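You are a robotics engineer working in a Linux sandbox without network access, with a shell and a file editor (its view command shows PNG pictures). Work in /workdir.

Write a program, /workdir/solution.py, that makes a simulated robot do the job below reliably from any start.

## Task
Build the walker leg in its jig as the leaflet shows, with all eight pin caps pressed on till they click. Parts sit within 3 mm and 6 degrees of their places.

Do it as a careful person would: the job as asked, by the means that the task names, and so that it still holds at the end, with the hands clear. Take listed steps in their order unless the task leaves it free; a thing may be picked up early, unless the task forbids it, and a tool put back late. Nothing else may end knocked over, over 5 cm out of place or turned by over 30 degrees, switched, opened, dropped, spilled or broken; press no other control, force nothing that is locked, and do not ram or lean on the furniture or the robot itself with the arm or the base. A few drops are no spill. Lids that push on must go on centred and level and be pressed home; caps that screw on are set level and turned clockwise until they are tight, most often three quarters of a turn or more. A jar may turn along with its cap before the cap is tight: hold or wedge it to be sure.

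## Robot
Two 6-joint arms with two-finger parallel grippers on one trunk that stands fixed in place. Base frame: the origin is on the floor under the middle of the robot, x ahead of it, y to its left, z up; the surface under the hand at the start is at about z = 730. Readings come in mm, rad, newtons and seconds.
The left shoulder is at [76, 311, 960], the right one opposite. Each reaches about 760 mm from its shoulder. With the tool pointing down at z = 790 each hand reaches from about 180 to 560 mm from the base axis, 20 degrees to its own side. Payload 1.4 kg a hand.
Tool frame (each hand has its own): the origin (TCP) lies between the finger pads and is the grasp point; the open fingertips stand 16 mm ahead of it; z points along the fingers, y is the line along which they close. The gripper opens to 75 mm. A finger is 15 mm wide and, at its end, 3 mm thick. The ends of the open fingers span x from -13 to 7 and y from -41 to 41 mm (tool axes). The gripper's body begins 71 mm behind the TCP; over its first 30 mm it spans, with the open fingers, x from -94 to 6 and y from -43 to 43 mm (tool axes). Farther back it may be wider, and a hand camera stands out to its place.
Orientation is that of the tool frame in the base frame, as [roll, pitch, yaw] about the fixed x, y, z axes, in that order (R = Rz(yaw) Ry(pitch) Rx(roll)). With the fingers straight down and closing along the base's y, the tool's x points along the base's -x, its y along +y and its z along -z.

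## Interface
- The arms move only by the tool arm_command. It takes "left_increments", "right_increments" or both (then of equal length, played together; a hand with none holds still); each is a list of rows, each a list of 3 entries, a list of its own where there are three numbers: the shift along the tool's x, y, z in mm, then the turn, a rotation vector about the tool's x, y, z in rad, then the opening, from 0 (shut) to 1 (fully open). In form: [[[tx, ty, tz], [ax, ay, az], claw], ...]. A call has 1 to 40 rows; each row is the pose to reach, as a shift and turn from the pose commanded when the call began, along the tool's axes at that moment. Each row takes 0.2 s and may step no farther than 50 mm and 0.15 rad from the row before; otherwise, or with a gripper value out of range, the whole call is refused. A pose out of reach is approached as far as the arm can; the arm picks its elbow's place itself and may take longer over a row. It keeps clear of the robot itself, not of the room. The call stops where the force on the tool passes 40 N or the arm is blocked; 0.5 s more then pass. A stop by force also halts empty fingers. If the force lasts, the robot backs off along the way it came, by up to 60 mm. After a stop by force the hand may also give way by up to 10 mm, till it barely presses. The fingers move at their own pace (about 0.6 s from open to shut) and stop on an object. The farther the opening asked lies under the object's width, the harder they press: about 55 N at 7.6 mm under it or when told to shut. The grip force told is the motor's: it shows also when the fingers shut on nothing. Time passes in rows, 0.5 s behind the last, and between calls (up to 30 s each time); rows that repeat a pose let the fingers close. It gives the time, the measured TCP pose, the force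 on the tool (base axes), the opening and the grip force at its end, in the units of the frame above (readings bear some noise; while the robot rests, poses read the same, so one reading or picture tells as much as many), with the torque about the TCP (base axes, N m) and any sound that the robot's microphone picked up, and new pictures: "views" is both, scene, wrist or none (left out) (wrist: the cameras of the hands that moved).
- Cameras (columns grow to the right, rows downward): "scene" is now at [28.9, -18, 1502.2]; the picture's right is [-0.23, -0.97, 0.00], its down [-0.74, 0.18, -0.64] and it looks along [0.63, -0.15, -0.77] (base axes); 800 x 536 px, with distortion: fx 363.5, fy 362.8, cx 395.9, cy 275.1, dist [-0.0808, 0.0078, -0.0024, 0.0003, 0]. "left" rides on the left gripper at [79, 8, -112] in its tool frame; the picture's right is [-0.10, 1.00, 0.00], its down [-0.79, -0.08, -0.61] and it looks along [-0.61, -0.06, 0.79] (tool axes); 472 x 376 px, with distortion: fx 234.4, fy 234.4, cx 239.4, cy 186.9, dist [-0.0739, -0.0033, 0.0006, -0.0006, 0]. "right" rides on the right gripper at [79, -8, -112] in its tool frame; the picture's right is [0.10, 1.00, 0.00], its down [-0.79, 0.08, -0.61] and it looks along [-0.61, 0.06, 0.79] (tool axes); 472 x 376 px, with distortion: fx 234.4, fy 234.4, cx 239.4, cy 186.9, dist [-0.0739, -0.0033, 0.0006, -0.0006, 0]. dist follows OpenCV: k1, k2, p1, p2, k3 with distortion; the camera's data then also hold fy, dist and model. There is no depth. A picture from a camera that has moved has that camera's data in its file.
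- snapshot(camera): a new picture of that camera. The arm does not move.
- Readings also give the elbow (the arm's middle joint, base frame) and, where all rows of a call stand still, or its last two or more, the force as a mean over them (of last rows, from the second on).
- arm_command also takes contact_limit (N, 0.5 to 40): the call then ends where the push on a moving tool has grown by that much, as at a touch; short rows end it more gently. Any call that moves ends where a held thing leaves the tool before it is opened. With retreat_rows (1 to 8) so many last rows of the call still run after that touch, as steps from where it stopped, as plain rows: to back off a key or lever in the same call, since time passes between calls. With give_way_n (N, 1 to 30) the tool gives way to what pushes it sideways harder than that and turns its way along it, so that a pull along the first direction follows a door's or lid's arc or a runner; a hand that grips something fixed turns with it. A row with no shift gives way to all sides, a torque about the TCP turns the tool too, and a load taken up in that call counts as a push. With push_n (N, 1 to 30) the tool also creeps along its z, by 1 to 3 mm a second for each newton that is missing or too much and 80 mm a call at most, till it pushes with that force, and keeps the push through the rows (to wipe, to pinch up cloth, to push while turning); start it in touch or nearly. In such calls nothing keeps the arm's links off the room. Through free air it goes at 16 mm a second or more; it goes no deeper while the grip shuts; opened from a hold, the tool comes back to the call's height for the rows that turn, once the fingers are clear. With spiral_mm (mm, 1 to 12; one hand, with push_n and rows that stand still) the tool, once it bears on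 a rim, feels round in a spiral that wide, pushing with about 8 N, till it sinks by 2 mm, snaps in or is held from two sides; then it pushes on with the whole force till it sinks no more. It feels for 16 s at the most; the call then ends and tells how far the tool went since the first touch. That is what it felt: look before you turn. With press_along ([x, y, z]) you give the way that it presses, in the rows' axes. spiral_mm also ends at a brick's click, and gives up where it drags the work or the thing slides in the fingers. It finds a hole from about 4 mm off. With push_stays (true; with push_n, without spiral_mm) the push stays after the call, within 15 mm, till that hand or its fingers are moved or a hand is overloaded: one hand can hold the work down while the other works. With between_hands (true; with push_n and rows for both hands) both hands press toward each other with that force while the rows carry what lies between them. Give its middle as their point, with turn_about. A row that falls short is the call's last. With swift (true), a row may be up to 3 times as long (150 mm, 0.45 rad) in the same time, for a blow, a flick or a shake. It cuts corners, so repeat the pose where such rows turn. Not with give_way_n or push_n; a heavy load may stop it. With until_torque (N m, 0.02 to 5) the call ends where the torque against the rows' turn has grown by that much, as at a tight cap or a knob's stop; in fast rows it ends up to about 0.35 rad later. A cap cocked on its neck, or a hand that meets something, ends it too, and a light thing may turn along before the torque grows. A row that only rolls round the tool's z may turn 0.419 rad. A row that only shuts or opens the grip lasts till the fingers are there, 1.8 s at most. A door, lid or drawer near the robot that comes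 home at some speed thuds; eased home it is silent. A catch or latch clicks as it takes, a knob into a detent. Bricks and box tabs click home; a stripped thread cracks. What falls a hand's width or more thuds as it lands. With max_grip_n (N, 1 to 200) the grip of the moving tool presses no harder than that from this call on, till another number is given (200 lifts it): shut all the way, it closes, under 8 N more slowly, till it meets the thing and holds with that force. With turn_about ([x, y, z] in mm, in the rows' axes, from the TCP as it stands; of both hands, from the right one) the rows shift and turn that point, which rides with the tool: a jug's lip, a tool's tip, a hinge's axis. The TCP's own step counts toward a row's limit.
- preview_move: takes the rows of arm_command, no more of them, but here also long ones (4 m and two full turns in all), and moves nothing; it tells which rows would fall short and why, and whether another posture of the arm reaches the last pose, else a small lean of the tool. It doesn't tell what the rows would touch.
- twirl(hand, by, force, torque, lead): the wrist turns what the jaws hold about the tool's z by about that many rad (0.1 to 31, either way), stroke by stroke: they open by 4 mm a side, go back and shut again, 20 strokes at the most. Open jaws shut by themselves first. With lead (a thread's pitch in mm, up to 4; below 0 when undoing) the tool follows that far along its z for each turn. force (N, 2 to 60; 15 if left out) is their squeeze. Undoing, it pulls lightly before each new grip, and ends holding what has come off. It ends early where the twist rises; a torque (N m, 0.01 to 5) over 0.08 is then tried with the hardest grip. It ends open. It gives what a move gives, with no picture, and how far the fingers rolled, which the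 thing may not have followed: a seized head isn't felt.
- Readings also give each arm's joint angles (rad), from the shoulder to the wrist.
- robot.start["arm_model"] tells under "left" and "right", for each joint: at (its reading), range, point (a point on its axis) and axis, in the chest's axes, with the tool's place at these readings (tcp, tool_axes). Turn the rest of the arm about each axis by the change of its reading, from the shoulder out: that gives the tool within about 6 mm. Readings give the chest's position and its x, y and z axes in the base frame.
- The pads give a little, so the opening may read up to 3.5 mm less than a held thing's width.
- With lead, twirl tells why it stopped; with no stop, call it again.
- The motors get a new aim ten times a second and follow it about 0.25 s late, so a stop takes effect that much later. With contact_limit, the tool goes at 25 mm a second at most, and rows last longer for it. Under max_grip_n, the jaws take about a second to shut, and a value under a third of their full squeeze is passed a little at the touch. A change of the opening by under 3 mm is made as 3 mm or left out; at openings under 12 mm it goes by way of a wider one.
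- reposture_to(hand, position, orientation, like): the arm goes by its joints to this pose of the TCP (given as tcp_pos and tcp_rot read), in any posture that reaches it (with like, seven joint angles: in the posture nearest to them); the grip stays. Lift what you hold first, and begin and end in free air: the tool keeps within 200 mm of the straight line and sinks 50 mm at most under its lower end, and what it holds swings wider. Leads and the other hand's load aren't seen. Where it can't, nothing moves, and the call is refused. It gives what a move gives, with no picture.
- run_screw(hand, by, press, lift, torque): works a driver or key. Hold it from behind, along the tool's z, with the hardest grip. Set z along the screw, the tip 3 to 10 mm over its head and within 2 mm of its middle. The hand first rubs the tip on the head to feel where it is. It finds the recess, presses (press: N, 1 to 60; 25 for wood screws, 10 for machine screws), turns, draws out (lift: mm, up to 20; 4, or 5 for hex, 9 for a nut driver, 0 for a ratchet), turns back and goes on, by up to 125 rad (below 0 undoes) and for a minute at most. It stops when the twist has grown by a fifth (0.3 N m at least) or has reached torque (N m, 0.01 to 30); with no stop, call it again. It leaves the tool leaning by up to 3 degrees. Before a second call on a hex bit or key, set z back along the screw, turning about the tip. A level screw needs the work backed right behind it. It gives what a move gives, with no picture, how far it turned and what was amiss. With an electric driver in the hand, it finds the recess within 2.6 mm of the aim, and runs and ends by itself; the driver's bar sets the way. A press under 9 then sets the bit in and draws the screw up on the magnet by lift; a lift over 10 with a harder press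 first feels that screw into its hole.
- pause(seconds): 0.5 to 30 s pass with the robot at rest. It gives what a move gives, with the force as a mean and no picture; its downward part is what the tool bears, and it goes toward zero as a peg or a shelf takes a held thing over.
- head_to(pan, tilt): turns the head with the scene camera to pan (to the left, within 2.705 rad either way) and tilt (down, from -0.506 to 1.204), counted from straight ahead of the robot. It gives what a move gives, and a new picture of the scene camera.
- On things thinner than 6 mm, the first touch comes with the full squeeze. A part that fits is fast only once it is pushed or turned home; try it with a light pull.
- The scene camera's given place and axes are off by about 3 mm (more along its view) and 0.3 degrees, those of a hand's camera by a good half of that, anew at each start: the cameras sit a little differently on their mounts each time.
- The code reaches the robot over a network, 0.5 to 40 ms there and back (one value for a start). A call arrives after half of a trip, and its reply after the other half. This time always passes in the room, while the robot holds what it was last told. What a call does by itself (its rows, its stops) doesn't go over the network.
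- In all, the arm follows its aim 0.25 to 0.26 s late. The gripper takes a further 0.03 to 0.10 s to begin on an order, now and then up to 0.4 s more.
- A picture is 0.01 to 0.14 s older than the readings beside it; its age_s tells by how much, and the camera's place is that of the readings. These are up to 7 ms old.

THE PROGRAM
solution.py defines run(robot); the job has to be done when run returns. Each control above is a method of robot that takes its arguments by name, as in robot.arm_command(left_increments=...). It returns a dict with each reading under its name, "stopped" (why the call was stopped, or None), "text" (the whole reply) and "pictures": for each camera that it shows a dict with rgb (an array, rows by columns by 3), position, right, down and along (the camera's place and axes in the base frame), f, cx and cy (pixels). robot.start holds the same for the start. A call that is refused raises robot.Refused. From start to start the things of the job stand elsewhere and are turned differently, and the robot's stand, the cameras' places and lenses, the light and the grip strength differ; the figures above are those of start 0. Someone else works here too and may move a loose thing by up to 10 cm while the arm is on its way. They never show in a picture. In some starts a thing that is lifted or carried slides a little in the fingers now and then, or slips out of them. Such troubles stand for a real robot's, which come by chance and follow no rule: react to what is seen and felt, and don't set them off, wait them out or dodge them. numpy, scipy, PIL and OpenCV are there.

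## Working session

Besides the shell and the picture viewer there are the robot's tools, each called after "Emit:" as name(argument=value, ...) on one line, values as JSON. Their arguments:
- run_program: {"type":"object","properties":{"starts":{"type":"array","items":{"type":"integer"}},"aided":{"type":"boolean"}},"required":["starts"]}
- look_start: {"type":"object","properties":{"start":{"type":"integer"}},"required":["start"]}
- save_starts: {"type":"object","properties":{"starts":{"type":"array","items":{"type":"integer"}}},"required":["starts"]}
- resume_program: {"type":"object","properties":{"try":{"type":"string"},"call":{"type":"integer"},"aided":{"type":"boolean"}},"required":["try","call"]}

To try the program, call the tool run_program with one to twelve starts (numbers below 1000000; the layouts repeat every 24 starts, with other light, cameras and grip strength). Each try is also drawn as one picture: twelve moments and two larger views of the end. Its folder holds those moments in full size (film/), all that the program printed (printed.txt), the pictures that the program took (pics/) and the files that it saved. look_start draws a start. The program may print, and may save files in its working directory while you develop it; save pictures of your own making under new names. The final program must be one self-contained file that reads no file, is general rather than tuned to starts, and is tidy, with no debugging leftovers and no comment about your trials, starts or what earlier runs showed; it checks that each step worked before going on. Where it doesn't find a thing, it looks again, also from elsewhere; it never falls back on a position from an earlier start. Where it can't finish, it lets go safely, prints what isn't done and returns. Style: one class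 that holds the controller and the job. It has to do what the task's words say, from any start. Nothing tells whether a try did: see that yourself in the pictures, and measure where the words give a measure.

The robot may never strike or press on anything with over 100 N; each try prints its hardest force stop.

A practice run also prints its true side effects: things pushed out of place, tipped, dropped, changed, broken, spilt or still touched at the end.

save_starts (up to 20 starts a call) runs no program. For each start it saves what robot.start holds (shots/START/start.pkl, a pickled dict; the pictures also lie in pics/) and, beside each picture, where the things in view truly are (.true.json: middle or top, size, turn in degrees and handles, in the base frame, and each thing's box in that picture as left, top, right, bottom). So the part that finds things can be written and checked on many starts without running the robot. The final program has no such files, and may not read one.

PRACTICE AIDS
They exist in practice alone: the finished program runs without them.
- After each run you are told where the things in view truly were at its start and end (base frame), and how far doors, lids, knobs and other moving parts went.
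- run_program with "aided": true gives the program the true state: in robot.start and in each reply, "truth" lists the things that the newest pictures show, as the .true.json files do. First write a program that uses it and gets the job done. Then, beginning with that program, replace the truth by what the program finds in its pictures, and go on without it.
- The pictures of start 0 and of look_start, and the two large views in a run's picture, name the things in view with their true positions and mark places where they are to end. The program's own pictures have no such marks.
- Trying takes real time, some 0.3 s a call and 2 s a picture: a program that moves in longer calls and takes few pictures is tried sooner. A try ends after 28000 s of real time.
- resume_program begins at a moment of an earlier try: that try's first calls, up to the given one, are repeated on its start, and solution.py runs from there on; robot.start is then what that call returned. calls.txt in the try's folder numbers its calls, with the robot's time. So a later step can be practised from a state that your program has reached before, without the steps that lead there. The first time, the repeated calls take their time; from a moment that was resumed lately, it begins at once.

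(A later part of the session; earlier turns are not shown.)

Emit:
run_program(starts=[55,62,67,70,60,68,15,16,41,18,45,23])

```text
start 55: the program ran to its end; ended at 995 s after 560 calls; force stops 0; side effects: none; picture: runs/025_start55/film.png
truly, at the start (base frame, mm): leg jig middle [392.0, -42.0, 751.0], turned -90.0 degrees; hip block middle [564.0, 325.0, 755.0], turned 31.0 degrees; knee block middle [424.0, 320.0, 756.0], turned 40.0 degrees; foot block middle [545.0, 52.0, 758.0], turned -56.0 degrees; foot sole middle [255.0, -67.0, 738.0], turned 87.0 degrees; thigh link middle [361.0, 193.0, 746.0], turned -172.0 degrees; thigh link middle [273.0, 55.0, 746.0], turned -144.0 degrees; shin link middle [256.0, 258.0, 740.0], turned -102.0 degrees; shin link middle [517.0, -309.0, 746.0], turned -80.0 degrees; pin cap middle [532.0, -115.0, 748.0], turned -48.0 degrees; pin cap middle [403.0, -380.0, 748.0], turned 34.0 degrees; pin cap middle [548.0, -187.0, 748.0], turned -117.0 degrees; pin cap middle [281.0, -312.0, 748.0], turned 87.0 degrees; pin cap middle [454.0, -281.0, 748.0], turned 77.0 degrees; pin cap middle [342.0, -354.0, 748.0], turned 17.0 degrees; pin cap middle [600.0, -132.0, 736.0], turned -11.0 degrees
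truly, at the end (base frame, mm): leg jig middle [392.0, -42.0, 751.0], turned -90.0 degrees; hip block middle [381.0, 61.0, 771.0], turned -90.0 degrees; knee block middle [407.0, -38.0, 771.0], turned 90.0 degrees; foot block middle [393.0, -148.0, 771.0], turned -90.0 degrees; foot sole middle [394.0, -168.0, 763.0], turned -89.0 degrees; thigh link middle [411.0, 12.0, 775.0], turned 110.0 degrees; thigh link middle [377.0, 12.0, 775.0], turned 110.0 degrees; shin link middle [377.0, -96.0, 775.0], turned 73.0 degrees; shin link middle [411.0, -96.0, 775.0], turned 73.0 degrees; pin cap middle [424.0, -23.0, 785.0], turned -89.0 degrees; pin cap middle [364.0, -139.0, 785.0], turned -116.0 degrees; pin cap middle [390.0, -53.0, 785.0], turned -69.0 degrees; pin cap middle [424.0, -53.0, 785.0], turned -16.0 degrees; pin cap middle [364.0, 47.0, 785.0], turned 17.0 degrees; pin cap middle [398.0, -139.0, 785.0], turned -151.0 degrees; pin cap middle [390.0, -23.0, 785.0], turned 79.0 degrees
The leg is built and all eight caps clicked.

start 62: the program ran to its end; ended at 1801 s after 900 calls; force stops 2, the hardest at 40 N; side effects: none; picture: runs/025_start62/film.png
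truly, at the start (base frame, mm): leg jig middle [349.0, -21.0, 751.0], turned 89.0 degrees; hip block middle [395.0, 277.0, 758.0], turned 123.0 degrees; knee block middle [474.0, -45.0, 758.0], turned -155.0 degrees; foot block middle [479.0, 60.0, 758.0], turned -9.0 degrees; foot sole middle [549.0, -337.0, 750.0], turned -13.0 degrees; thigh link middle [445.0, 205.0, 746.0], turned 0.0 degrees; thigh link middle [548.0, 325.0, 741.0], turned 154.0 degrees; shin link middle [273.0, 220.0, 746.0], turned -112.0 degrees; shin link middle [604.0, -46.0, 734.0], turned 96.0 degrees; pin cap middle [492.0, -333.0, 748.0], turned -3.0 degrees; pin cap middle [441.0, -237.0, 748.0], turned 46.0 degrees; pin cap middle [600.0, -176.0, 736.0], turned -168.0 degrees; pin cap middle [532.0, -255.0, 748.0], turned -178.0 degrees; pin cap middle [603.0, -241.0, 736.0], turned -172.0 degrees; pin cap middle [417.0, -205.0, 748.0], turned 110.0 degrees; pin cap middle [425.0, -282.0, 748.0], turned 35.0 degrees
truly, at the end (base frame, mm): leg jig middle [349.0, -21.0, 751.0], turned 89.0 degrees; hip block middle [358.0, -124.0, 771.0], turned 89.0 degrees; knee block middle [333.0, -25.0, 771.0], turned 89.0 degrees; foot block middle [349.0, 85.0, 771.0], turned 88.0 degrees; foot sole middle [349.0, 105.0, 763.0], turned 88.0 degrees; thigh link middle [328.0, -74.0, 775.0], turned -71.0 degrees; thigh link middle [362.0, -75.0, 775.0], turned 109.0 degrees; shin link middle [364.0, 33.0, 775.0], turned 72.0 degrees; shin link middle [330.0, 33.0, 775.0], turned -108.0 degrees; pin cap middle [378.0, 75.0, 785.0], turned 57.0 degrees; pin cap middle [375.0, -110.0, 785.0], turned 60.0 degrees; pin cap middle [350.0, -40.0, 785.0], turned 161.0 degrees; pin cap middle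 [344.0, 76.0, 785.0], turned 76.0 degrees; pin cap middle [316.0, -39.0, 785.0], turned -49.0 degrees; pin cap middle [351.0, -10.0, 785.0], turned 143.0 degrees; pin cap middle [317.0, -9.0, 785.0], turned -12.0 degrees
EXCEPTION

start 67: the program ran to its end; ended at 937 s after 531 calls; force stops 0; side effects: none; picture: runs/025_start67/film.png
truly, at the start (base frame, mm): leg jig middle [442.0, -42.0, 751.0], turned -90.0 degrees; hip block middle [616.0, 305.0, 758.0], turned -19.0 degrees; knee block middle [554.0, -38.0, 758.0], turned -117.0 degrees; foot block middle [653.0, 14.0, 753.0], turned -176.0 degrees; foot sole middle [548.0, 74.0, 750.0], turned 25.0 degrees; thigh link middle [333.0, 225.0, 746.0], turned -176.0 degrees; thigh link middle [464.0, 166.0, 746.0], turned 15.0 degrees; shin link middle [413.0, 304.0, 746.0], turned -75.0 degrees; shin link middle [315.0, -177.0, 744.0], turned 107.0 degrees; pin cap middle [340.0, -51.0, 748.0], turned -16.0 degrees; pin cap middle [316.0, -399.0, 736.0], turned -28.0 degrees; pin cap middle [593.0, -221.0, 748.0], turned -32.0 degrees; pin cap middle [600.0, -312.0, 748.0], turned -20.0 degrees; pin cap middle [596.0, -350.0, 748.0], turned 84.0 degrees; pin cap middle [519.0, -243.0, 748.0], turned 91.0 degrees; pin cap middle [331.0, -17.0, 748.0], turned -39.0 degrees
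truly, at the end (base frame, mm): leg jig middle [442.0, -42.0, 751.0], turned -90.0 degrees; hip block middle [432.0, 61.0, 771.0], turned -90.0 degrees; knee block middle [457.0, -38.0, 771.0], turned -90.0 degrees; foot block middle [444.0, -149.0, 771.0], turned -90.0 degrees; foot sole middle [444.0, -169.0, 763.0], turned -90.0 degrees; thigh link middle [461.0, 12.0, 775.0], turned 110.0 degrees; thigh link middle [427.0, 12.0, 775.0], turned -70.0 degrees; shin link middle [427.0, -96.0, 775.0], turned -106.0 degrees; shin link middle [461.0, -96.0, 775.0], turned -106.0 degrees; pin cap middle [415.0, -140.0, 785.0], turned -26.0 degrees; pin cap middle [474.0, -53.0, 785.0], turned -131.0 degrees; pin cap middle [415.0, 47.0, 785.0], turned 46.0 degrees; pin cap middle [474.0, -23.0, 785.0], turned 69.0 degrees; pin cap middle [449.0, 47.0, 785.0], turned 158.0 degrees; pin cap middle [440.0, -23.0, 785.0], turned 143.0 degrees; pin cap middle [449.0, -140.0, 785.0], turned -51.0 degrees
The leg is built and all eight caps clicked.

start 70: the program ran to its end; ended at 924 s after 547 calls; force stops 0; side effects: none; picture: runs/025_start70/film.png
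truly, at the start (base frame, mm): leg jig middle [256.0, -134.0, 751.0], turned 93.0 degrees; hip block middle [500.0, 227.0, 754.0], turned -152.0 degrees; knee block middle [516.0, 60.0, 758.0], turned -62.0 degrees; foot block middle [487.0, -100.0, 758.0], turned 52.0 degrees; foot sole middle [483.0, -340.0, 750.0], turned 5.0 degrees; thigh link middle [279.0, 73.0, 746.0], turned -17.0 degrees; thigh link middle [377.0, -123.0, 746.0], turned 102.0 degrees; shin link middle [407.0, 89.0, 746.0], turned 67.0 degrees; shin link middle [426.0, -465.0, 746.0], turned 174.0 degrees; pin cap middle [354.0, -510.0, 736.0], turned 158.0 degrees; pin cap middle [525.0, -360.0, 748.0], turned -26.0 degrees; pin cap middle [478.0, -223.0, 748.0], turned 59.0 degrees; pin cap middle [576.0, -206.0, 737.0], turned -116.0 degrees; pin cap middle [517.0, -325.0, 748.0], turned 0.0 degrees; pin cap middle [392.0, -365.0, 748.0], turned -121.0 degrees; pin cap middle [486.0, -268.0, 748.0], turned 164.0 degrees
truly, at the end (base frame, mm): leg jig middle [256.0, -134.0, 751.0], turned 93.0 degrees; hip block middle [273.0, -235.0, 771.0], turned 93.0 degrees; knee block middle [241.0, -139.0, 771.0], turned 93.0 degrees; foot block middle [248.0, -28.0, 771.0], turned 93.0 degrees; foot sole middle [247.0, -8.0, 763.0], turned 93.0 degrees; thigh link middle [240.0, -188.0, 775.0], turned -66.0 degrees; thigh link middle [273.0, -187.0, 775.0], turned -66.0 degrees; shin link middle [233.0, -81.0, 775.0], turned 76.0 degrees; shin link middle [267.0, -79.0, 775.0], turned -103.0 degrees; pin cap middle [289.0, -221.0, 785.0], turned -4.0 degrees; pin cap middle [278.0, -35.0, 785.0], turned -160.0 degrees; pin cap middle [223.0, -125.0, 785.0], turned 151.0 degrees; pin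 cap middle [244.0, -37.0, 785.0], turned -121.0 degrees; pin cap middle [257.0, -123.0, 785.0], turned -125.0 degrees; pin cap middle [255.0, -223.0, 785.0], turned 157.0 degrees; pin cap middle [259.0, -153.0, 785.0], turned 93.0 degrees
The leg is built and all eight caps clicked.

start 60: the program ran to its end; ended at 1138 s after 591 calls; force stops 0; side effects: none; picture: runs/025_start60/film.png
truly, at the start (base frame, mm): leg jig middle [442.0, 8.0, 751.0], turned -90.0 degrees; hip block middle [452.0, 241.0, 758.0], turned 140.0 degrees; knee block middle [615.0, 300.0, 758.0], turned 23.0 degrees; foot block middle [619.0, 113.0, 758.0], turned -70.0 degrees; foot sole middle [578.0, -51.0, 750.0], turned 97.0 degrees; thigh link middle [387.0, 338.0, 746.0], turned 131.0 degrees; thigh link middle [336.0, 76.0, 746.0], turned 128.0 degrees; shin link middle [303.0, 319.0, 737.0], turned -86.0 degrees; shin link middle [538.0, -327.0, 746.0], turned 79.0 degrees; pin cap middle [537.0, -139.0, 748.0], turned 26.0 degrees; pin cap middle [488.0, -287.0, 748.0], turned -74.0 degrees; pin cap middle [472.0, -348.0, 736.0], turned -80.0 degrees; pin cap middle [324.0, -43.0, 748.0], turned 179.0 degrees; pin cap middle [344.0, -335.0, 748.0], turned -111.0 degrees; pin cap middle [472.0, -251.0, 748.0], turned 53.0 degrees; pin cap middle [580.0, -145.0, 748.0], turned -167.0 degrees
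truly, at the end (base frame, mm): leg jig middle [442.0, 8.0, 751.0], turned -90.0 degrees; hip block middle [431.0, 110.0, 771.0], turned -90.0 degrees; knee block middle [457.0, 12.0, 771.0], turned -90.0 degrees; foot block middle [443.0, -98.0, 771.0], turned -90.0 degrees; foot sole middle [444.0, -118.0, 763.0], turned -90.0 degrees; thigh link middle [460.0, 62.0, 775.0], turned 111.0 degrees; thigh link middle [427.0, 62.0, 775.0], turned 111.0 degrees; shin link middle [460.0, -46.0, 775.0], turned -107.0 degrees; shin link middle [427.0, -46.0, 775.0], turned -107.0 degrees; pin cap middle [414.0, 97.0, 785.0], turned -86.0 degrees; pin cap middle [448.0, -89.0, 785.0], turned 34.0 degrees; pin cap middle [414.0, -89.0, 785.0], turned 117.0 degrees; pin cap middle [448.0, 97.0, 785.0], turned -166.0 degrees; pin cap middle [474.0, -3.0, 785.0], turned 163.0 degrees; pin cap middle [440.0, 27.0, 785.0], turned 132.0 degrees; pin cap middle [440.0, -3.0, 785.0], turned -19.0 degrees
The leg is built and all eight caps clicked.

start 68: the program ran to its end; ended at 818 s after 503 calls; force stops 0; side effects: none; picture: runs/025_start68/film.png
truly, at the start (base frame, mm): leg jig middle [492.0, -42.0, 751.0], turned -90.0 degrees; hip block middle [512.0, 178.0, 758.0], turned -17.0 degrees; knee block middle [617.0, 127.0, 758.0], turned -9.0 degrees; foot block middle [713.0, 274.0, 752.0], turned -12.0 degrees; foot sole middle [598.0, -84.0, 750.0], turned 22.0 degrees; thigh link middle [397.0, 225.0, 746.0], turned -28.0 degrees; thigh link middle [529.0, 253.0, 746.0], turned -172.0 degrees; shin link middle [353.0, 111.0, 737.0], turned 84.0 degrees; shin link middle [386.0, -41.0, 746.0], turned 85.0 degrees; pin cap middle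 [462.0, -386.0, 748.0], turned -179.0 degrees; pin cap middle [472.0, -281.0, 748.0], turned -35.0 degrees; pin cap middle [668.0, -310.0, 748.0], turned -4.0 degrees; pin cap middle [370.0, -406.0, 736.0], turned -29.0 degrees; pin cap middle [608.0, -225.0, 748.0], turned 12.0 degrees; pin cap middle [371.0, -192.0, 748.0], turned 126.0 degrees; pin cap middle [472.0, -214.0, 748.0], turned 136.0 degrees
truly, at the end (base frame, mm): leg jig middle [492.0, -42.0, 751.0], turned -90.0 degrees; hip block middle [481.0, 61.0, 771.0], turned -90.0 degrees; knee block middle [507.0, -38.0, 771.0], turned -90.0 degrees; foot block middle [493.0, -148.0, 771.0], turned -90.0 degrees; foot sole middle [494.0, -168.0, 763.0], turned -90.0 degrees; thigh link middle [477.0, 12.0, 775.0], turned -70.0 degrees; thigh link middle [511.0, 12.0, 775.0], turned 110.0 degrees; shin link middle [477.0, -96.0, 775.0], turned 73.0 degrees; shin link middle [510.0, -96.0, 775.0], turned 73.0 degrees; pin cap middle [464.0, 48.0, 785.0], turned 1.0 degrees; pin cap middle [464.0, -139.0, 785.0], turned -109.0 degrees; pin cap middle [524.0, -23.0, 785.0], turned 70.0 degrees; pin cap middle [490.0, -23.0, 785.0], turned 46.0 degrees; pin cap middle [498.0, 47.0, 785.0], turned -179.0 degrees; pin cap middle [524.0, -53.0, 785.0], turned 54.0 degrees; pin cap middle [498.0, -139.0, 785.0], turned 24.0 degrees
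The leg is built and all eight caps clicked.

start 15: the program ran to its end; ended at 1407 s after 800 calls; force stops 0; side effects: none; picture: runs/025_start15/film.png
truly, at the start (base frame, mm): leg jig middle [331.0, -13.0, 751.0], turned 91.0 degrees; hip block middle [328.0, 319.0, 756.0], turned 137.0 degrees; knee block middle [511.0, 173.0, 758.0], turned 70.0 degrees; foot block middle [484.0, 69.0, 758.0], turned -86.0 degrees; foot sole middle [534.0, -238.0, 750.0], turned -91.0 degrees; thigh link middle [463.0, 303.0, 746.0], turned 3.0 degrees; thigh link middle [323.0, 190.0, 746.0], turned -126.0 degrees; shin link middle [223.0, 157.0, 746.0], turned 122.0 degrees; shin link middle [432.0, -87.0, 746.0], turned 102.0 degrees; pin cap middle [509.0, -134.0, 748.0], turned 137.0 degrees; pin cap middle [386.0, -262.0, 748.0], turned -130.0 degrees; pin cap middle [400.0, -378.0, 748.0], turned -80.0 degrees; pin cap middle [233.0, -301.0, 748.0], turned -24.0 degrees; pin cap middle [229.0, -59.0, 748.0], turned -114.0 degrees; pin cap middle [262.0, -211.0, 748.0], turned -56.0 degrees; pin cap middle [365.0, -327.0, 748.0], turned -112.0 degrees
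truly, at the end (base frame, mm): leg jig middle [331.0, -13.0, 751.0], turned 91.0 degrees; hip block middle [343.0, -115.0, 771.0], turned 91.0 degrees; knee block middle [316.0, -17.0, 771.0], turned 90.0 degrees; foot block middle [328.0, 93.0, 771.0], turned 91.0 degrees; foot sole middle [327.0, 113.0, 763.0], turned 91.0 degrees; thigh link middle [313.0, -67.0, 775.0], turned -69.0 degrees; thigh link middle [346.0, -66.0, 775.0], turned -69.0 degrees; shin link middle [345.0, 41.0, 775.0], turned -105.0 degrees; shin link middle [311.0, 41.0, 775.0], turned 74.0 degrees; pin cap middle [299.0, -32.0, 785.0], turned -39.0 degrees; pin cap middle [326.0, -102.0, 785.0], turned -112.0 degrees; pin cap middle [299.0, -2.0, 785.0], turned -3.0 degrees; pin cap middle [357.0, 84.0, 785.0], turned -9.0 degrees; pin cap middle [333.0, -32.0, 785.0], turned -54.0 degrees; pin cap middle [333.0, -2.0, 785.0], turned -145.0 degrees; pin cap middle [360.0, -101.0, 785.0], turned 28.0 degrees
Not done: cap.

start 16: the program ran to its end; ended at 782 s after 460 calls; force stops 0; side effects: none; picture: runs/025_start16/film.png
truly, at the start (base frame, mm): leg jig middle [392.0, 8.0, 751.0], turned -90.0 degrees; hip block middle [524.0, 265.0, 758.0], turned -117.0 degrees; knee block middle [537.0, 382.0, 753.0], turned 131.0 degrees; foot block middle [523.0, 71.0, 758.0], turned -55.0 degrees; foot sole middle [510.0, -97.0, 750.0], turned -122.0 degrees; thigh link middle [257.0, 122.0, 734.0], turned -98.0 degrees; thigh link middle [342.0, 236.0, 746.0], turned 43.0 degrees; shin link middle [349.0, 361.0, 746.0], turned 125.0 degrees; shin link middle [493.0, -208.0, 746.0], turned -63.0 degrees; pin cap middle [299.0, -3.0, 748.0], turned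 -128.0 degrees; pin cap middle [320.0, -338.0, 748.0], turned -49.0 degrees; pin cap middle [300.0, -74.0, 748.0], turned 168.0 degrees; pin cap middle [261.0, -31.0, 736.0], turned 16.0 degrees; pin cap middle [300.0, -176.0, 748.0], turned 58.0 degrees; pin cap middle [410.0, -358.0, 736.0], turned 43.0 degrees; pin cap middle [463.0, -317.0, 748.0], turned -36.0 degrees
truly, at the end (base frame, mm): leg jig middle [392.0, 8.0, 751.0], turned -90.0 degrees; hip block middle [381.0, 111.0, 771.0], turned -90.0 degrees; knee block middle [407.0, 12.0, 771.0], turned 90.0 degrees; foot block middle [393.0, -98.0, 771.0], turned -90.0 degrees; foot sole middle [394.0, -118.0, 763.0], turned -91.0 degrees; thigh link middle [377.0, 62.0, 775.0], turned -70.0 degrees; thigh link middle [411.0, 62.0, 775.0], turned -70.0 degrees; shin link middle [411.0, -46.0, 775.0], turned -107.0 degrees; shin link middle [377.0, -46.0, 775.0], turned 73.0 degrees; pin cap middle [399.0, 97.0, 785.0], turned 128.0 degrees; pin cap middle [364.0, -89.0, 785.0], turned -142.0 degrees; pin cap middle [365.0, 97.0, 785.0], turned 65.0 degrees; pin cap middle [424.0, -3.0, 785.0], turned -103.0 degrees; pin cap middle [424.0, 27.0, 785.0], turned 166.0 degrees; pin cap middle [398.0, -89.0, 785.0], turned -17.0 degrees; pin cap middle [390.0, 27.0, 785.0], turned 119.0 degrees
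The leg is built and all eight caps clicked.

start 41: the program ran to its end; ended at 1056 s after 559 calls; force stops 0; side effects: none; picture: runs/025_start41/film.png
truly, at the start (base frame, mm): leg jig middle [442.0, 58.0, 751.0], turned -90.0 degrees; hip block middle [619.0, 428.0, 753.0], turned 87.0 degrees; knee block middle [479.0, 327.0, 758.0], turned -100.0 degrees; foot block middle [584.0, 169.0, 758.0], turned -86.0 degrees; foot sole middle [624.0, 91.0, 750.0], turned -18.0 degrees; thigh link middle [314.0, 42.0, 744.0], turned -55.0 degrees; thigh link middle [358.0, 398.0, 746.0], turned 62.0 degrees; shin link middle [391.0, 244.0, 746.0], turned -17.0 degrees; shin link middle [616.0, -166.0, 746.0], turned -115.0 degrees; pin cap middle [586.0, -268.0, 748.0], turned 151.0 degrees; pin cap middle [655.0, -46.0, 736.0], turned -111.0 degrees; pin cap middle [533.0, -93.0, 748.0], turned -143.0 degrees; pin cap middle [479.0, -133.0, 748.0], turned -66.0 degrees; pin cap middle [555.0, -23.0, 748.0], turned 153.0 degrees; pin cap middle [549.0, 36.0, 748.0], turned -178.0 degrees; pin cap middle [311.0, -205.0, 736.0], turned 52.0 degrees
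truly, at the end (base frame, mm): leg jig middle [442.0, 58.0, 751.0], turned -90.0 degrees; hip block middle [431.0, 160.0, 771.0], turned -90.0 degrees; knee block middle [457.0, 62.0, 771.0], turned 90.0 degrees; foot block middle [444.0, -49.0, 771.0], turned -90.0 degrees; foot sole middle [445.0, -69.0, 763.0], turned -90.0 degrees; thigh link middle [427.0, 112.0, 775.0], turned -69.0 degrees; thigh link middle [461.0, 112.0, 775.0], turned -69.0 degrees; shin link middle [427.0, 3.0, 775.0], turned -107.0 degrees; shin link middle [461.0, 4.0, 775.0], turned -107.0 degrees; pin cap middle [474.0, 47.0, 785.0], turned -145.0 degrees; pin cap middle [440.0, 77.0, 785.0], turned -157.0 degrees; pin cap middle [448.0, -40.0, 785.0], turned 132.0 degrees; pin cap middle [414.0, -40.0, 785.0], turned -62.0 degrees; pin cap middle [474.0, 77.0, 785.0], turned 80.0 degrees; pin cap middle [414.0, 147.0, 785.0], turned -41.0 degrees; pin cap middle [440.0, 47.0, 785.0], turned -157.0 degrees
The leg is built and all eight caps clicked.

start 18: the program ran to its end; ended at 813 s after 489 calls; force stops 0; side effects: none; picture: runs/025_start18/film.png
truly, at the start (base frame, mm): leg jig middle [442.0, -42.0, 751.0], turned -90.0 degrees; hip block middle [474.0, 320.0, 756.0], turned 156.0 degrees; knee block middle [569.0, 294.0, 758.0], turned 77.0 degrees; foot block middle [614.0, 75.0, 758.0], turned -19.0 degrees; foot sole middle [638.0, -56.0, 750.0], turned 148.0 degrees; thigh link middle [346.0, 25.0, 746.0], turned -101.0 degrees; thigh link middle [341.0, 225.0, 746.0], turned -171.0 degrees; shin link middle [433.0, 203.0, 746.0], turned -85.0 degrees; shin link middle [602.0, -353.0, 746.0], turned -5.0 degrees; pin cap middle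 [506.0, -300.0, 748.0], turned -36.0 degrees; pin cap middle [335.0, -361.0, 748.0], turned 117.0 degrees; pin cap middle [321.0, -231.0, 748.0], turned 175.0 degrees; pin cap middle [412.0, -361.0, 748.0], turned 151.0 degrees; pin cap middle [359.0, -282.0, 748.0], turned 166.0 degrees; pin cap middle [573.0, -135.0, 748.0], turned 107.0 degrees; pin cap middle [488.0, -229.0, 748.0], turned 62.0 degrees
truly, at the end (base frame, mm): leg jig middle [442.0, -42.0, 751.0], turned -90.0 degrees; hip block middle [431.0, 60.0, 771.0], turned -90.0 degrees; knee block middle [458.0, -38.0, 771.0], turned 90.0 degrees; foot block middle [444.0, -149.0, 771.0], turned -90.0 degrees; foot sole middle [444.0, -168.0, 763.0], turned -91.0 degrees; thigh link middle [428.0, 12.0, 775.0], turned 110.0 degrees; thigh link middle [461.0, 12.0, 775.0], turned 111.0 degrees; shin link middle [428.0, -96.0, 775.0], turned 73.0 degrees; shin link middle [461.0, -96.0, 775.0], turned 73.0 degrees; pin cap middle [441.0, -23.0, 785.0], turned 0.0 degrees; pin cap middle [448.0, -140.0, 785.0], turned -2.0 degrees; pin cap middle [475.0, -23.0, 785.0], turned 117.0 degrees; pin cap middle [475.0, -53.0, 785.0], turned -160.0 degrees; pin cap middle [441.0, -53.0, 785.0], turned -16.0 degrees; pin cap middle [448.0, 47.0, 785.0], turned 122.0 degrees; pin cap middle [414.0, -139.0, 785.0], turned 79.0 degrees
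The leg is built and all eight caps clicked.

start 45: the program ran to its end; ended at 994 s after 568 calls; force stops 0; side effects: none; picture: runs/025_start45/film.png
truly, at the start (base frame, mm): leg jig middle [442.0, 8.0, 751.0], turned -90.0 degrees; hip block middle [605.0, 212.0, 758.0], turned 31.0 degrees; knee block middle [631.0, 344.0, 758.0], turned -68.0 degrees; foot block middle [584.0, 119.0, 758.0], turned -86.0 degrees; foot sole middle [581.0, -132.0, 750.0], turned -152.0 degrees; thigh link middle [417.0, 341.0, 746.0], turned 109.0 degrees; thigh link middle [478.0, 226.0, 746.0], turned -74.0 degrees; shin link middle [308.0, 262.0, 737.0], turned -91.0 degrees; shin link middle [648.0, -76.0, 742.0], turned -101.0 degrees; pin cap middle [542.0, -310.0, 748.0], turned 56.0 degrees; pin cap middle [608.0, -207.0, 748.0], turned -116.0 degrees; pin cap middle [530.0, -75.0, 748.0], turned 48.0 degrees; pin cap middle [444.0, -360.0, 736.0], turned -95.0 degrees; pin cap middle [559.0, -274.0, 748.0], turned 41.0 degrees; pin cap middle [525.0, -17.0, 748.0], turned 141.0 degrees; pin cap middle [578.0, -317.0, 748.0], turned 66.0 degrees
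truly, at the end (base frame, mm): leg jig middle [442.0, 8.0, 751.0], turned -90.0 degrees; hip block middle [431.0, 110.0, 771.0], turned -91.0 degrees; knee block middle [457.0, 12.0, 771.0], turned -91.0 degrees; foot block middle [443.0, -98.0, 771.0], turned -90.0 degrees; foot sole middle [444.0, -118.0, 763.0], turned -90.0 degrees; thigh link middle [461.0, 62.0, 775.0], turned -70.0 degrees; thigh link middle [427.0, 62.0, 775.0], turned -70.0 degrees; shin link middle [427.0, -46.0, 775.0], turned -107.0 degrees; shin link middle [461.0, -46.0, 775.0], turned -107.0 degrees; pin cap middle [448.0, 97.0, 785.0], turned -35.0 degrees; pin cap middle [414.0, 97.0, 785.0], turned -111.0 degrees; pin cap middle [448.0, -89.0, 785.0], turned -96.0 degrees; pin cap middle [440.0, -3.0, 785.0], turned -157.0 degrees; pin cap middle [440.0, 27.0, 785.0], turned 85.0 degrees; pin cap middle [474.0, 27.0, 785.0], turned 142.0 degrees; pin cap middle [474.0, -3.0, 785.0], turned -116.0 degrees
The leg is built and all eight caps clicked.

start 23: the program ran to its end; ended at 852 s after 492 calls; force stops 0; side effects: none; picture: runs/025_start23/film.png
truly, at the start (base frame, mm): leg jig middle [392.0, 8.0, 751.0], turned -90.0 degrees; hip block middle [468.0, 206.0, 758.0], turned 104.0 degrees; knee block middle [599.0, 343.0, 756.0], turned 67.0 degrees; foot block middle [441.0, 303.0, 758.0], turned 180.0 degrees; foot sole middle [272.0, -37.0, 750.0], turned 139.0 degrees; thigh link middle [303.0, 198.0, 746.0], turned 161.0 degrees; thigh link middle [594.0, 4.0, 744.0], turned 112.0 degrees; shin link middle [297.0, 261.0, 746.0], turned 174.0 degrees; shin link middle [549.0, -127.0, 746.0], turned -5.0 degrees; pin cap middle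 [279.0, -289.0, 748.0], turned 112.0 degrees; pin cap middle [514.0, 43.0, 748.0], turned 177.0 degrees; pin cap middle [578.0, -230.0, 748.0], turned -102.0 degrees; pin cap middle [369.0, -327.0, 748.0], turned -17.0 degrees; pin cap middle [413.0, -251.0, 748.0], turned 58.0 degrees; pin cap middle [463.0, -180.0, 748.0], turned -36.0 degrees; pin cap middle [274.0, -257.0, 748.0], turned -132.0 degrees
truly, at the end (base frame, mm): leg jig middle [392.0, 8.0, 751.0], turned -90.0 degrees; hip block middle [381.0, 111.0, 771.0], turned -90.0 degrees; knee block middle [407.0, 12.0, 771.0], turned 89.0 degrees; foot block middle [393.0, -98.0, 771.0], turned -90.0 degrees; foot sole middle [394.0, -118.0, 763.0], turned -91.0 degrees; thigh link middle [411.0, 62.0, 775.0], turned 110.0 degrees; thigh link middle [377.0, 62.0, 775.0], turned 111.0 degrees; shin link middle [377.0, -46.0, 775.0], turned 73.0 degrees; shin link middle [411.0, -46.0, 775.0], turned 73.0 degrees; pin cap middle [424.0, -3.0, 785.0], turned 21.0 degrees; pin cap middle [398.0, 97.0, 785.0], turned 87.0 degrees; pin cap middle [364.0, -89.0, 785.0], turned 158.0 degrees; pin cap middle [390.0, -3.0, 785.0], turned -75.0 degrees; pin cap middle [424.0, 27.0, 785.0], turned -152.0 degrees; pin cap middle [390.0, 27.0, 785.0], turned -109.0 degrees; pin cap middle [398.0, -89.0, 785.0], turned 138.0 degrees
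The leg is built and all eight caps clicked.
```

```bash
cd /workdir && cat dev/su.sh && bash dev/su.sh 025 6 200 | head -120; wc -l src/*.py
```

```text
cd /workdir; for d in runs/$1*; do echo "== $d $(grep -c SETBACK $d/dbg.txt) setbacks, $(grep -c ' LAY \[' $d/dbg.txt) lays, $(tail -1 $d/dbg.txt)"; grep -h "SETBACK\|OUT OF\|STOP\|Error\|MOVED\|ASIDE" $d/dbg.txt | cut -c1-${3:-90} | head -${2:-6}; done
== runs/025_start15 27 setbacks, 0 lays, 800 END filled 15 cpu 176 
39 SETBACK the hip did not go in 
144 SETBACK the sole did not go in 
212 SETBACK the thigh did not go in 
222 SETBACK the thigh did not go in 
255 SETBACK the shin did not go in 
362 SETBACK the cap did not go in 
== runs/025_start16 2 setbacks, 0 lays, 460 END filled 16 cpu 76 
26 SETBACK the hip is not where it was 
152 SETBACK there is no way to take the thigh 
== runs/025_start18 4 setbacks, 1 lays, 489 END filled 16 cpu 66 
29 SETBACK the fingers met something beside the hip 
156 SETBACK the sole did not go in 
270 SETBACK the shin did not go in 
356 SETBACK the cap did not go in 
== runs/025_start23 1 setbacks, 1 lays, 492 END filled 16 cpu 77 
127 SETBACK the foot does not sit right 
== runs/025_start41 3 setbacks, 4 lays, 559 END filled 16 cpu 166 
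125 SETBACK stopped in row 3 (left hand): the held thing left the tool; the commanded pose is now the measured one 
133 SETBACK there is no way to take the sole 
292 SETBACK the shin did not go in 
== runs/025_start45 4 setbacks, 3 lays, 568 END filled 16 cpu 102 
195 SETBACK there is no way to take the shin 
209 SETBACK there is no way to take the shin 
269 ASIDE [396. 241. 755.] 
348 SETBACK the cap did not go in 
359 SETBACK the cap did not go in 
== runs/025_start55 4 setbacks, 2 lays, 560 END filled 16 cpu 163 
144 SETBACK the sole is not in the fingers as it should be 
153 OUT OF REACH ched as far as the arm can: row 39 (row 39: the arm would meet the robot's body; short by 13.0 mm and 0.0 rad) | right joints allow a turn about the tool's z of: [2.618, 0.0] | chest 
162 SETBACK the sole is not in the fingers as it should be 
297 OUT OF REACH e: 0.0 | right_joint angles: [-0.668, 0.079, 0.0, 1.73, 1.276, 1.583, -0.654] | right_elbow: [92.1, -325.0, 1222.9] | left joints allow a turn about the tool's z of: [2.443, 0.0] | ch
298 OUT OF REACH e: 0.0 | right_joint angles: [-0.668, 0.079, 0.0, 1.73, 1.276, 1.583, -0.654] | right_elbow: [92.1, -325.0, 1222.9] | left joints allow a turn about the tool's z of: [2.443, 0.0] | ch
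384 SETBACK the cap did not go in 
== runs/025_start60 3 setbacks, 2 lays, 591 END filled 16 cpu 202 
131 SETBACK the sole is not where it was 
165 OUT OF REACH right_joint angles: [-0.691, 0.058, 0.0, 1.768, 1.255, 1.592, -0.686] | right_elbow: [87.1, -322.0, 1223.9] | left joints allow a turn about the tool's z of: [2.967, -1.222] | chest p
166 OUT OF REACH right_joint angles: [-0.691, 0.058, 0.0, 1.768, 1.255, 1.592, -0.686] | right_elbow: [87.1, -322.0, 1223.9] | left joints allow a turn about the tool's z of: [2.967, -1.222] | chest p
168 SETBACK the sole is not where it was 
445 SETBACK the cap did not go in 
== runs/025_start62 21 setbacks, 2 lays, 900 END filled 15 cpu 329 
221 SETBACK there is no way to take the shin 
234 SETBACK there is no way to take the shin 
311 SETBACK the cap did not go in 
321 SETBACK the cap did not go in 
383 OUT OF REACH  can: row 7 (row 7: the arm would meet the robot's body; short by 6.0 mm and 0.017 rad) | right joints allow a turn about the tool's z of: [0.349, 0.0] | chest position: [-0.1, -0.2, 
385 SETBACK stopped in row 1 (right hand): the force on the tool passed its limit at 40 N (the readings are from after the stop); the commanded pose is now the measured one 
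== runs/025_start67 4 setbacks, 2 lays, 531 END filled 16 cpu 116 
41 SETBACK the hip did not go in 
166 SETBACK the sole did not go in 
176 SETBACK the sole did not go in 
186 SETBACK the sole did not go in 
== runs/025_start68 2 setbacks, 2 lays, 503 END filled 16 cpu 71 
53 SETBACK stopped in row 4 (left hand): the held thing left the tool; the commanded pose is now the measured one 
389 SETBACK the cap did not go in 
== runs/025_start70 3 setbacks, 3 lays, 547 END filled 16 cpu 89 
226 SETBACK the shin is not where it was 
398 SETBACK the cap did not go in 
408 SETBACK the cap did not go in 
   216 src/10_geo.py
    93 src/20_shapes.py
   197 src/30_vision.py
   188 src/40_plan.py
   259 src/45_survey.py
    37 src/55_entry.py
   163 src/60_arms.py
   287 src/70_seeing.py
   154 src/80_planning.py
   363 src/90_steps.py
  1957 total
```

```bash
cd /workdir; ls runs | tail -15
```

```text
022_start36
023_start36
024_start36
025_start15
025_start16
025_start18
025_start23
025_start41
025_start45
025_start55
025_start60
025_start62
025_start67
025_start68
025_start70
```

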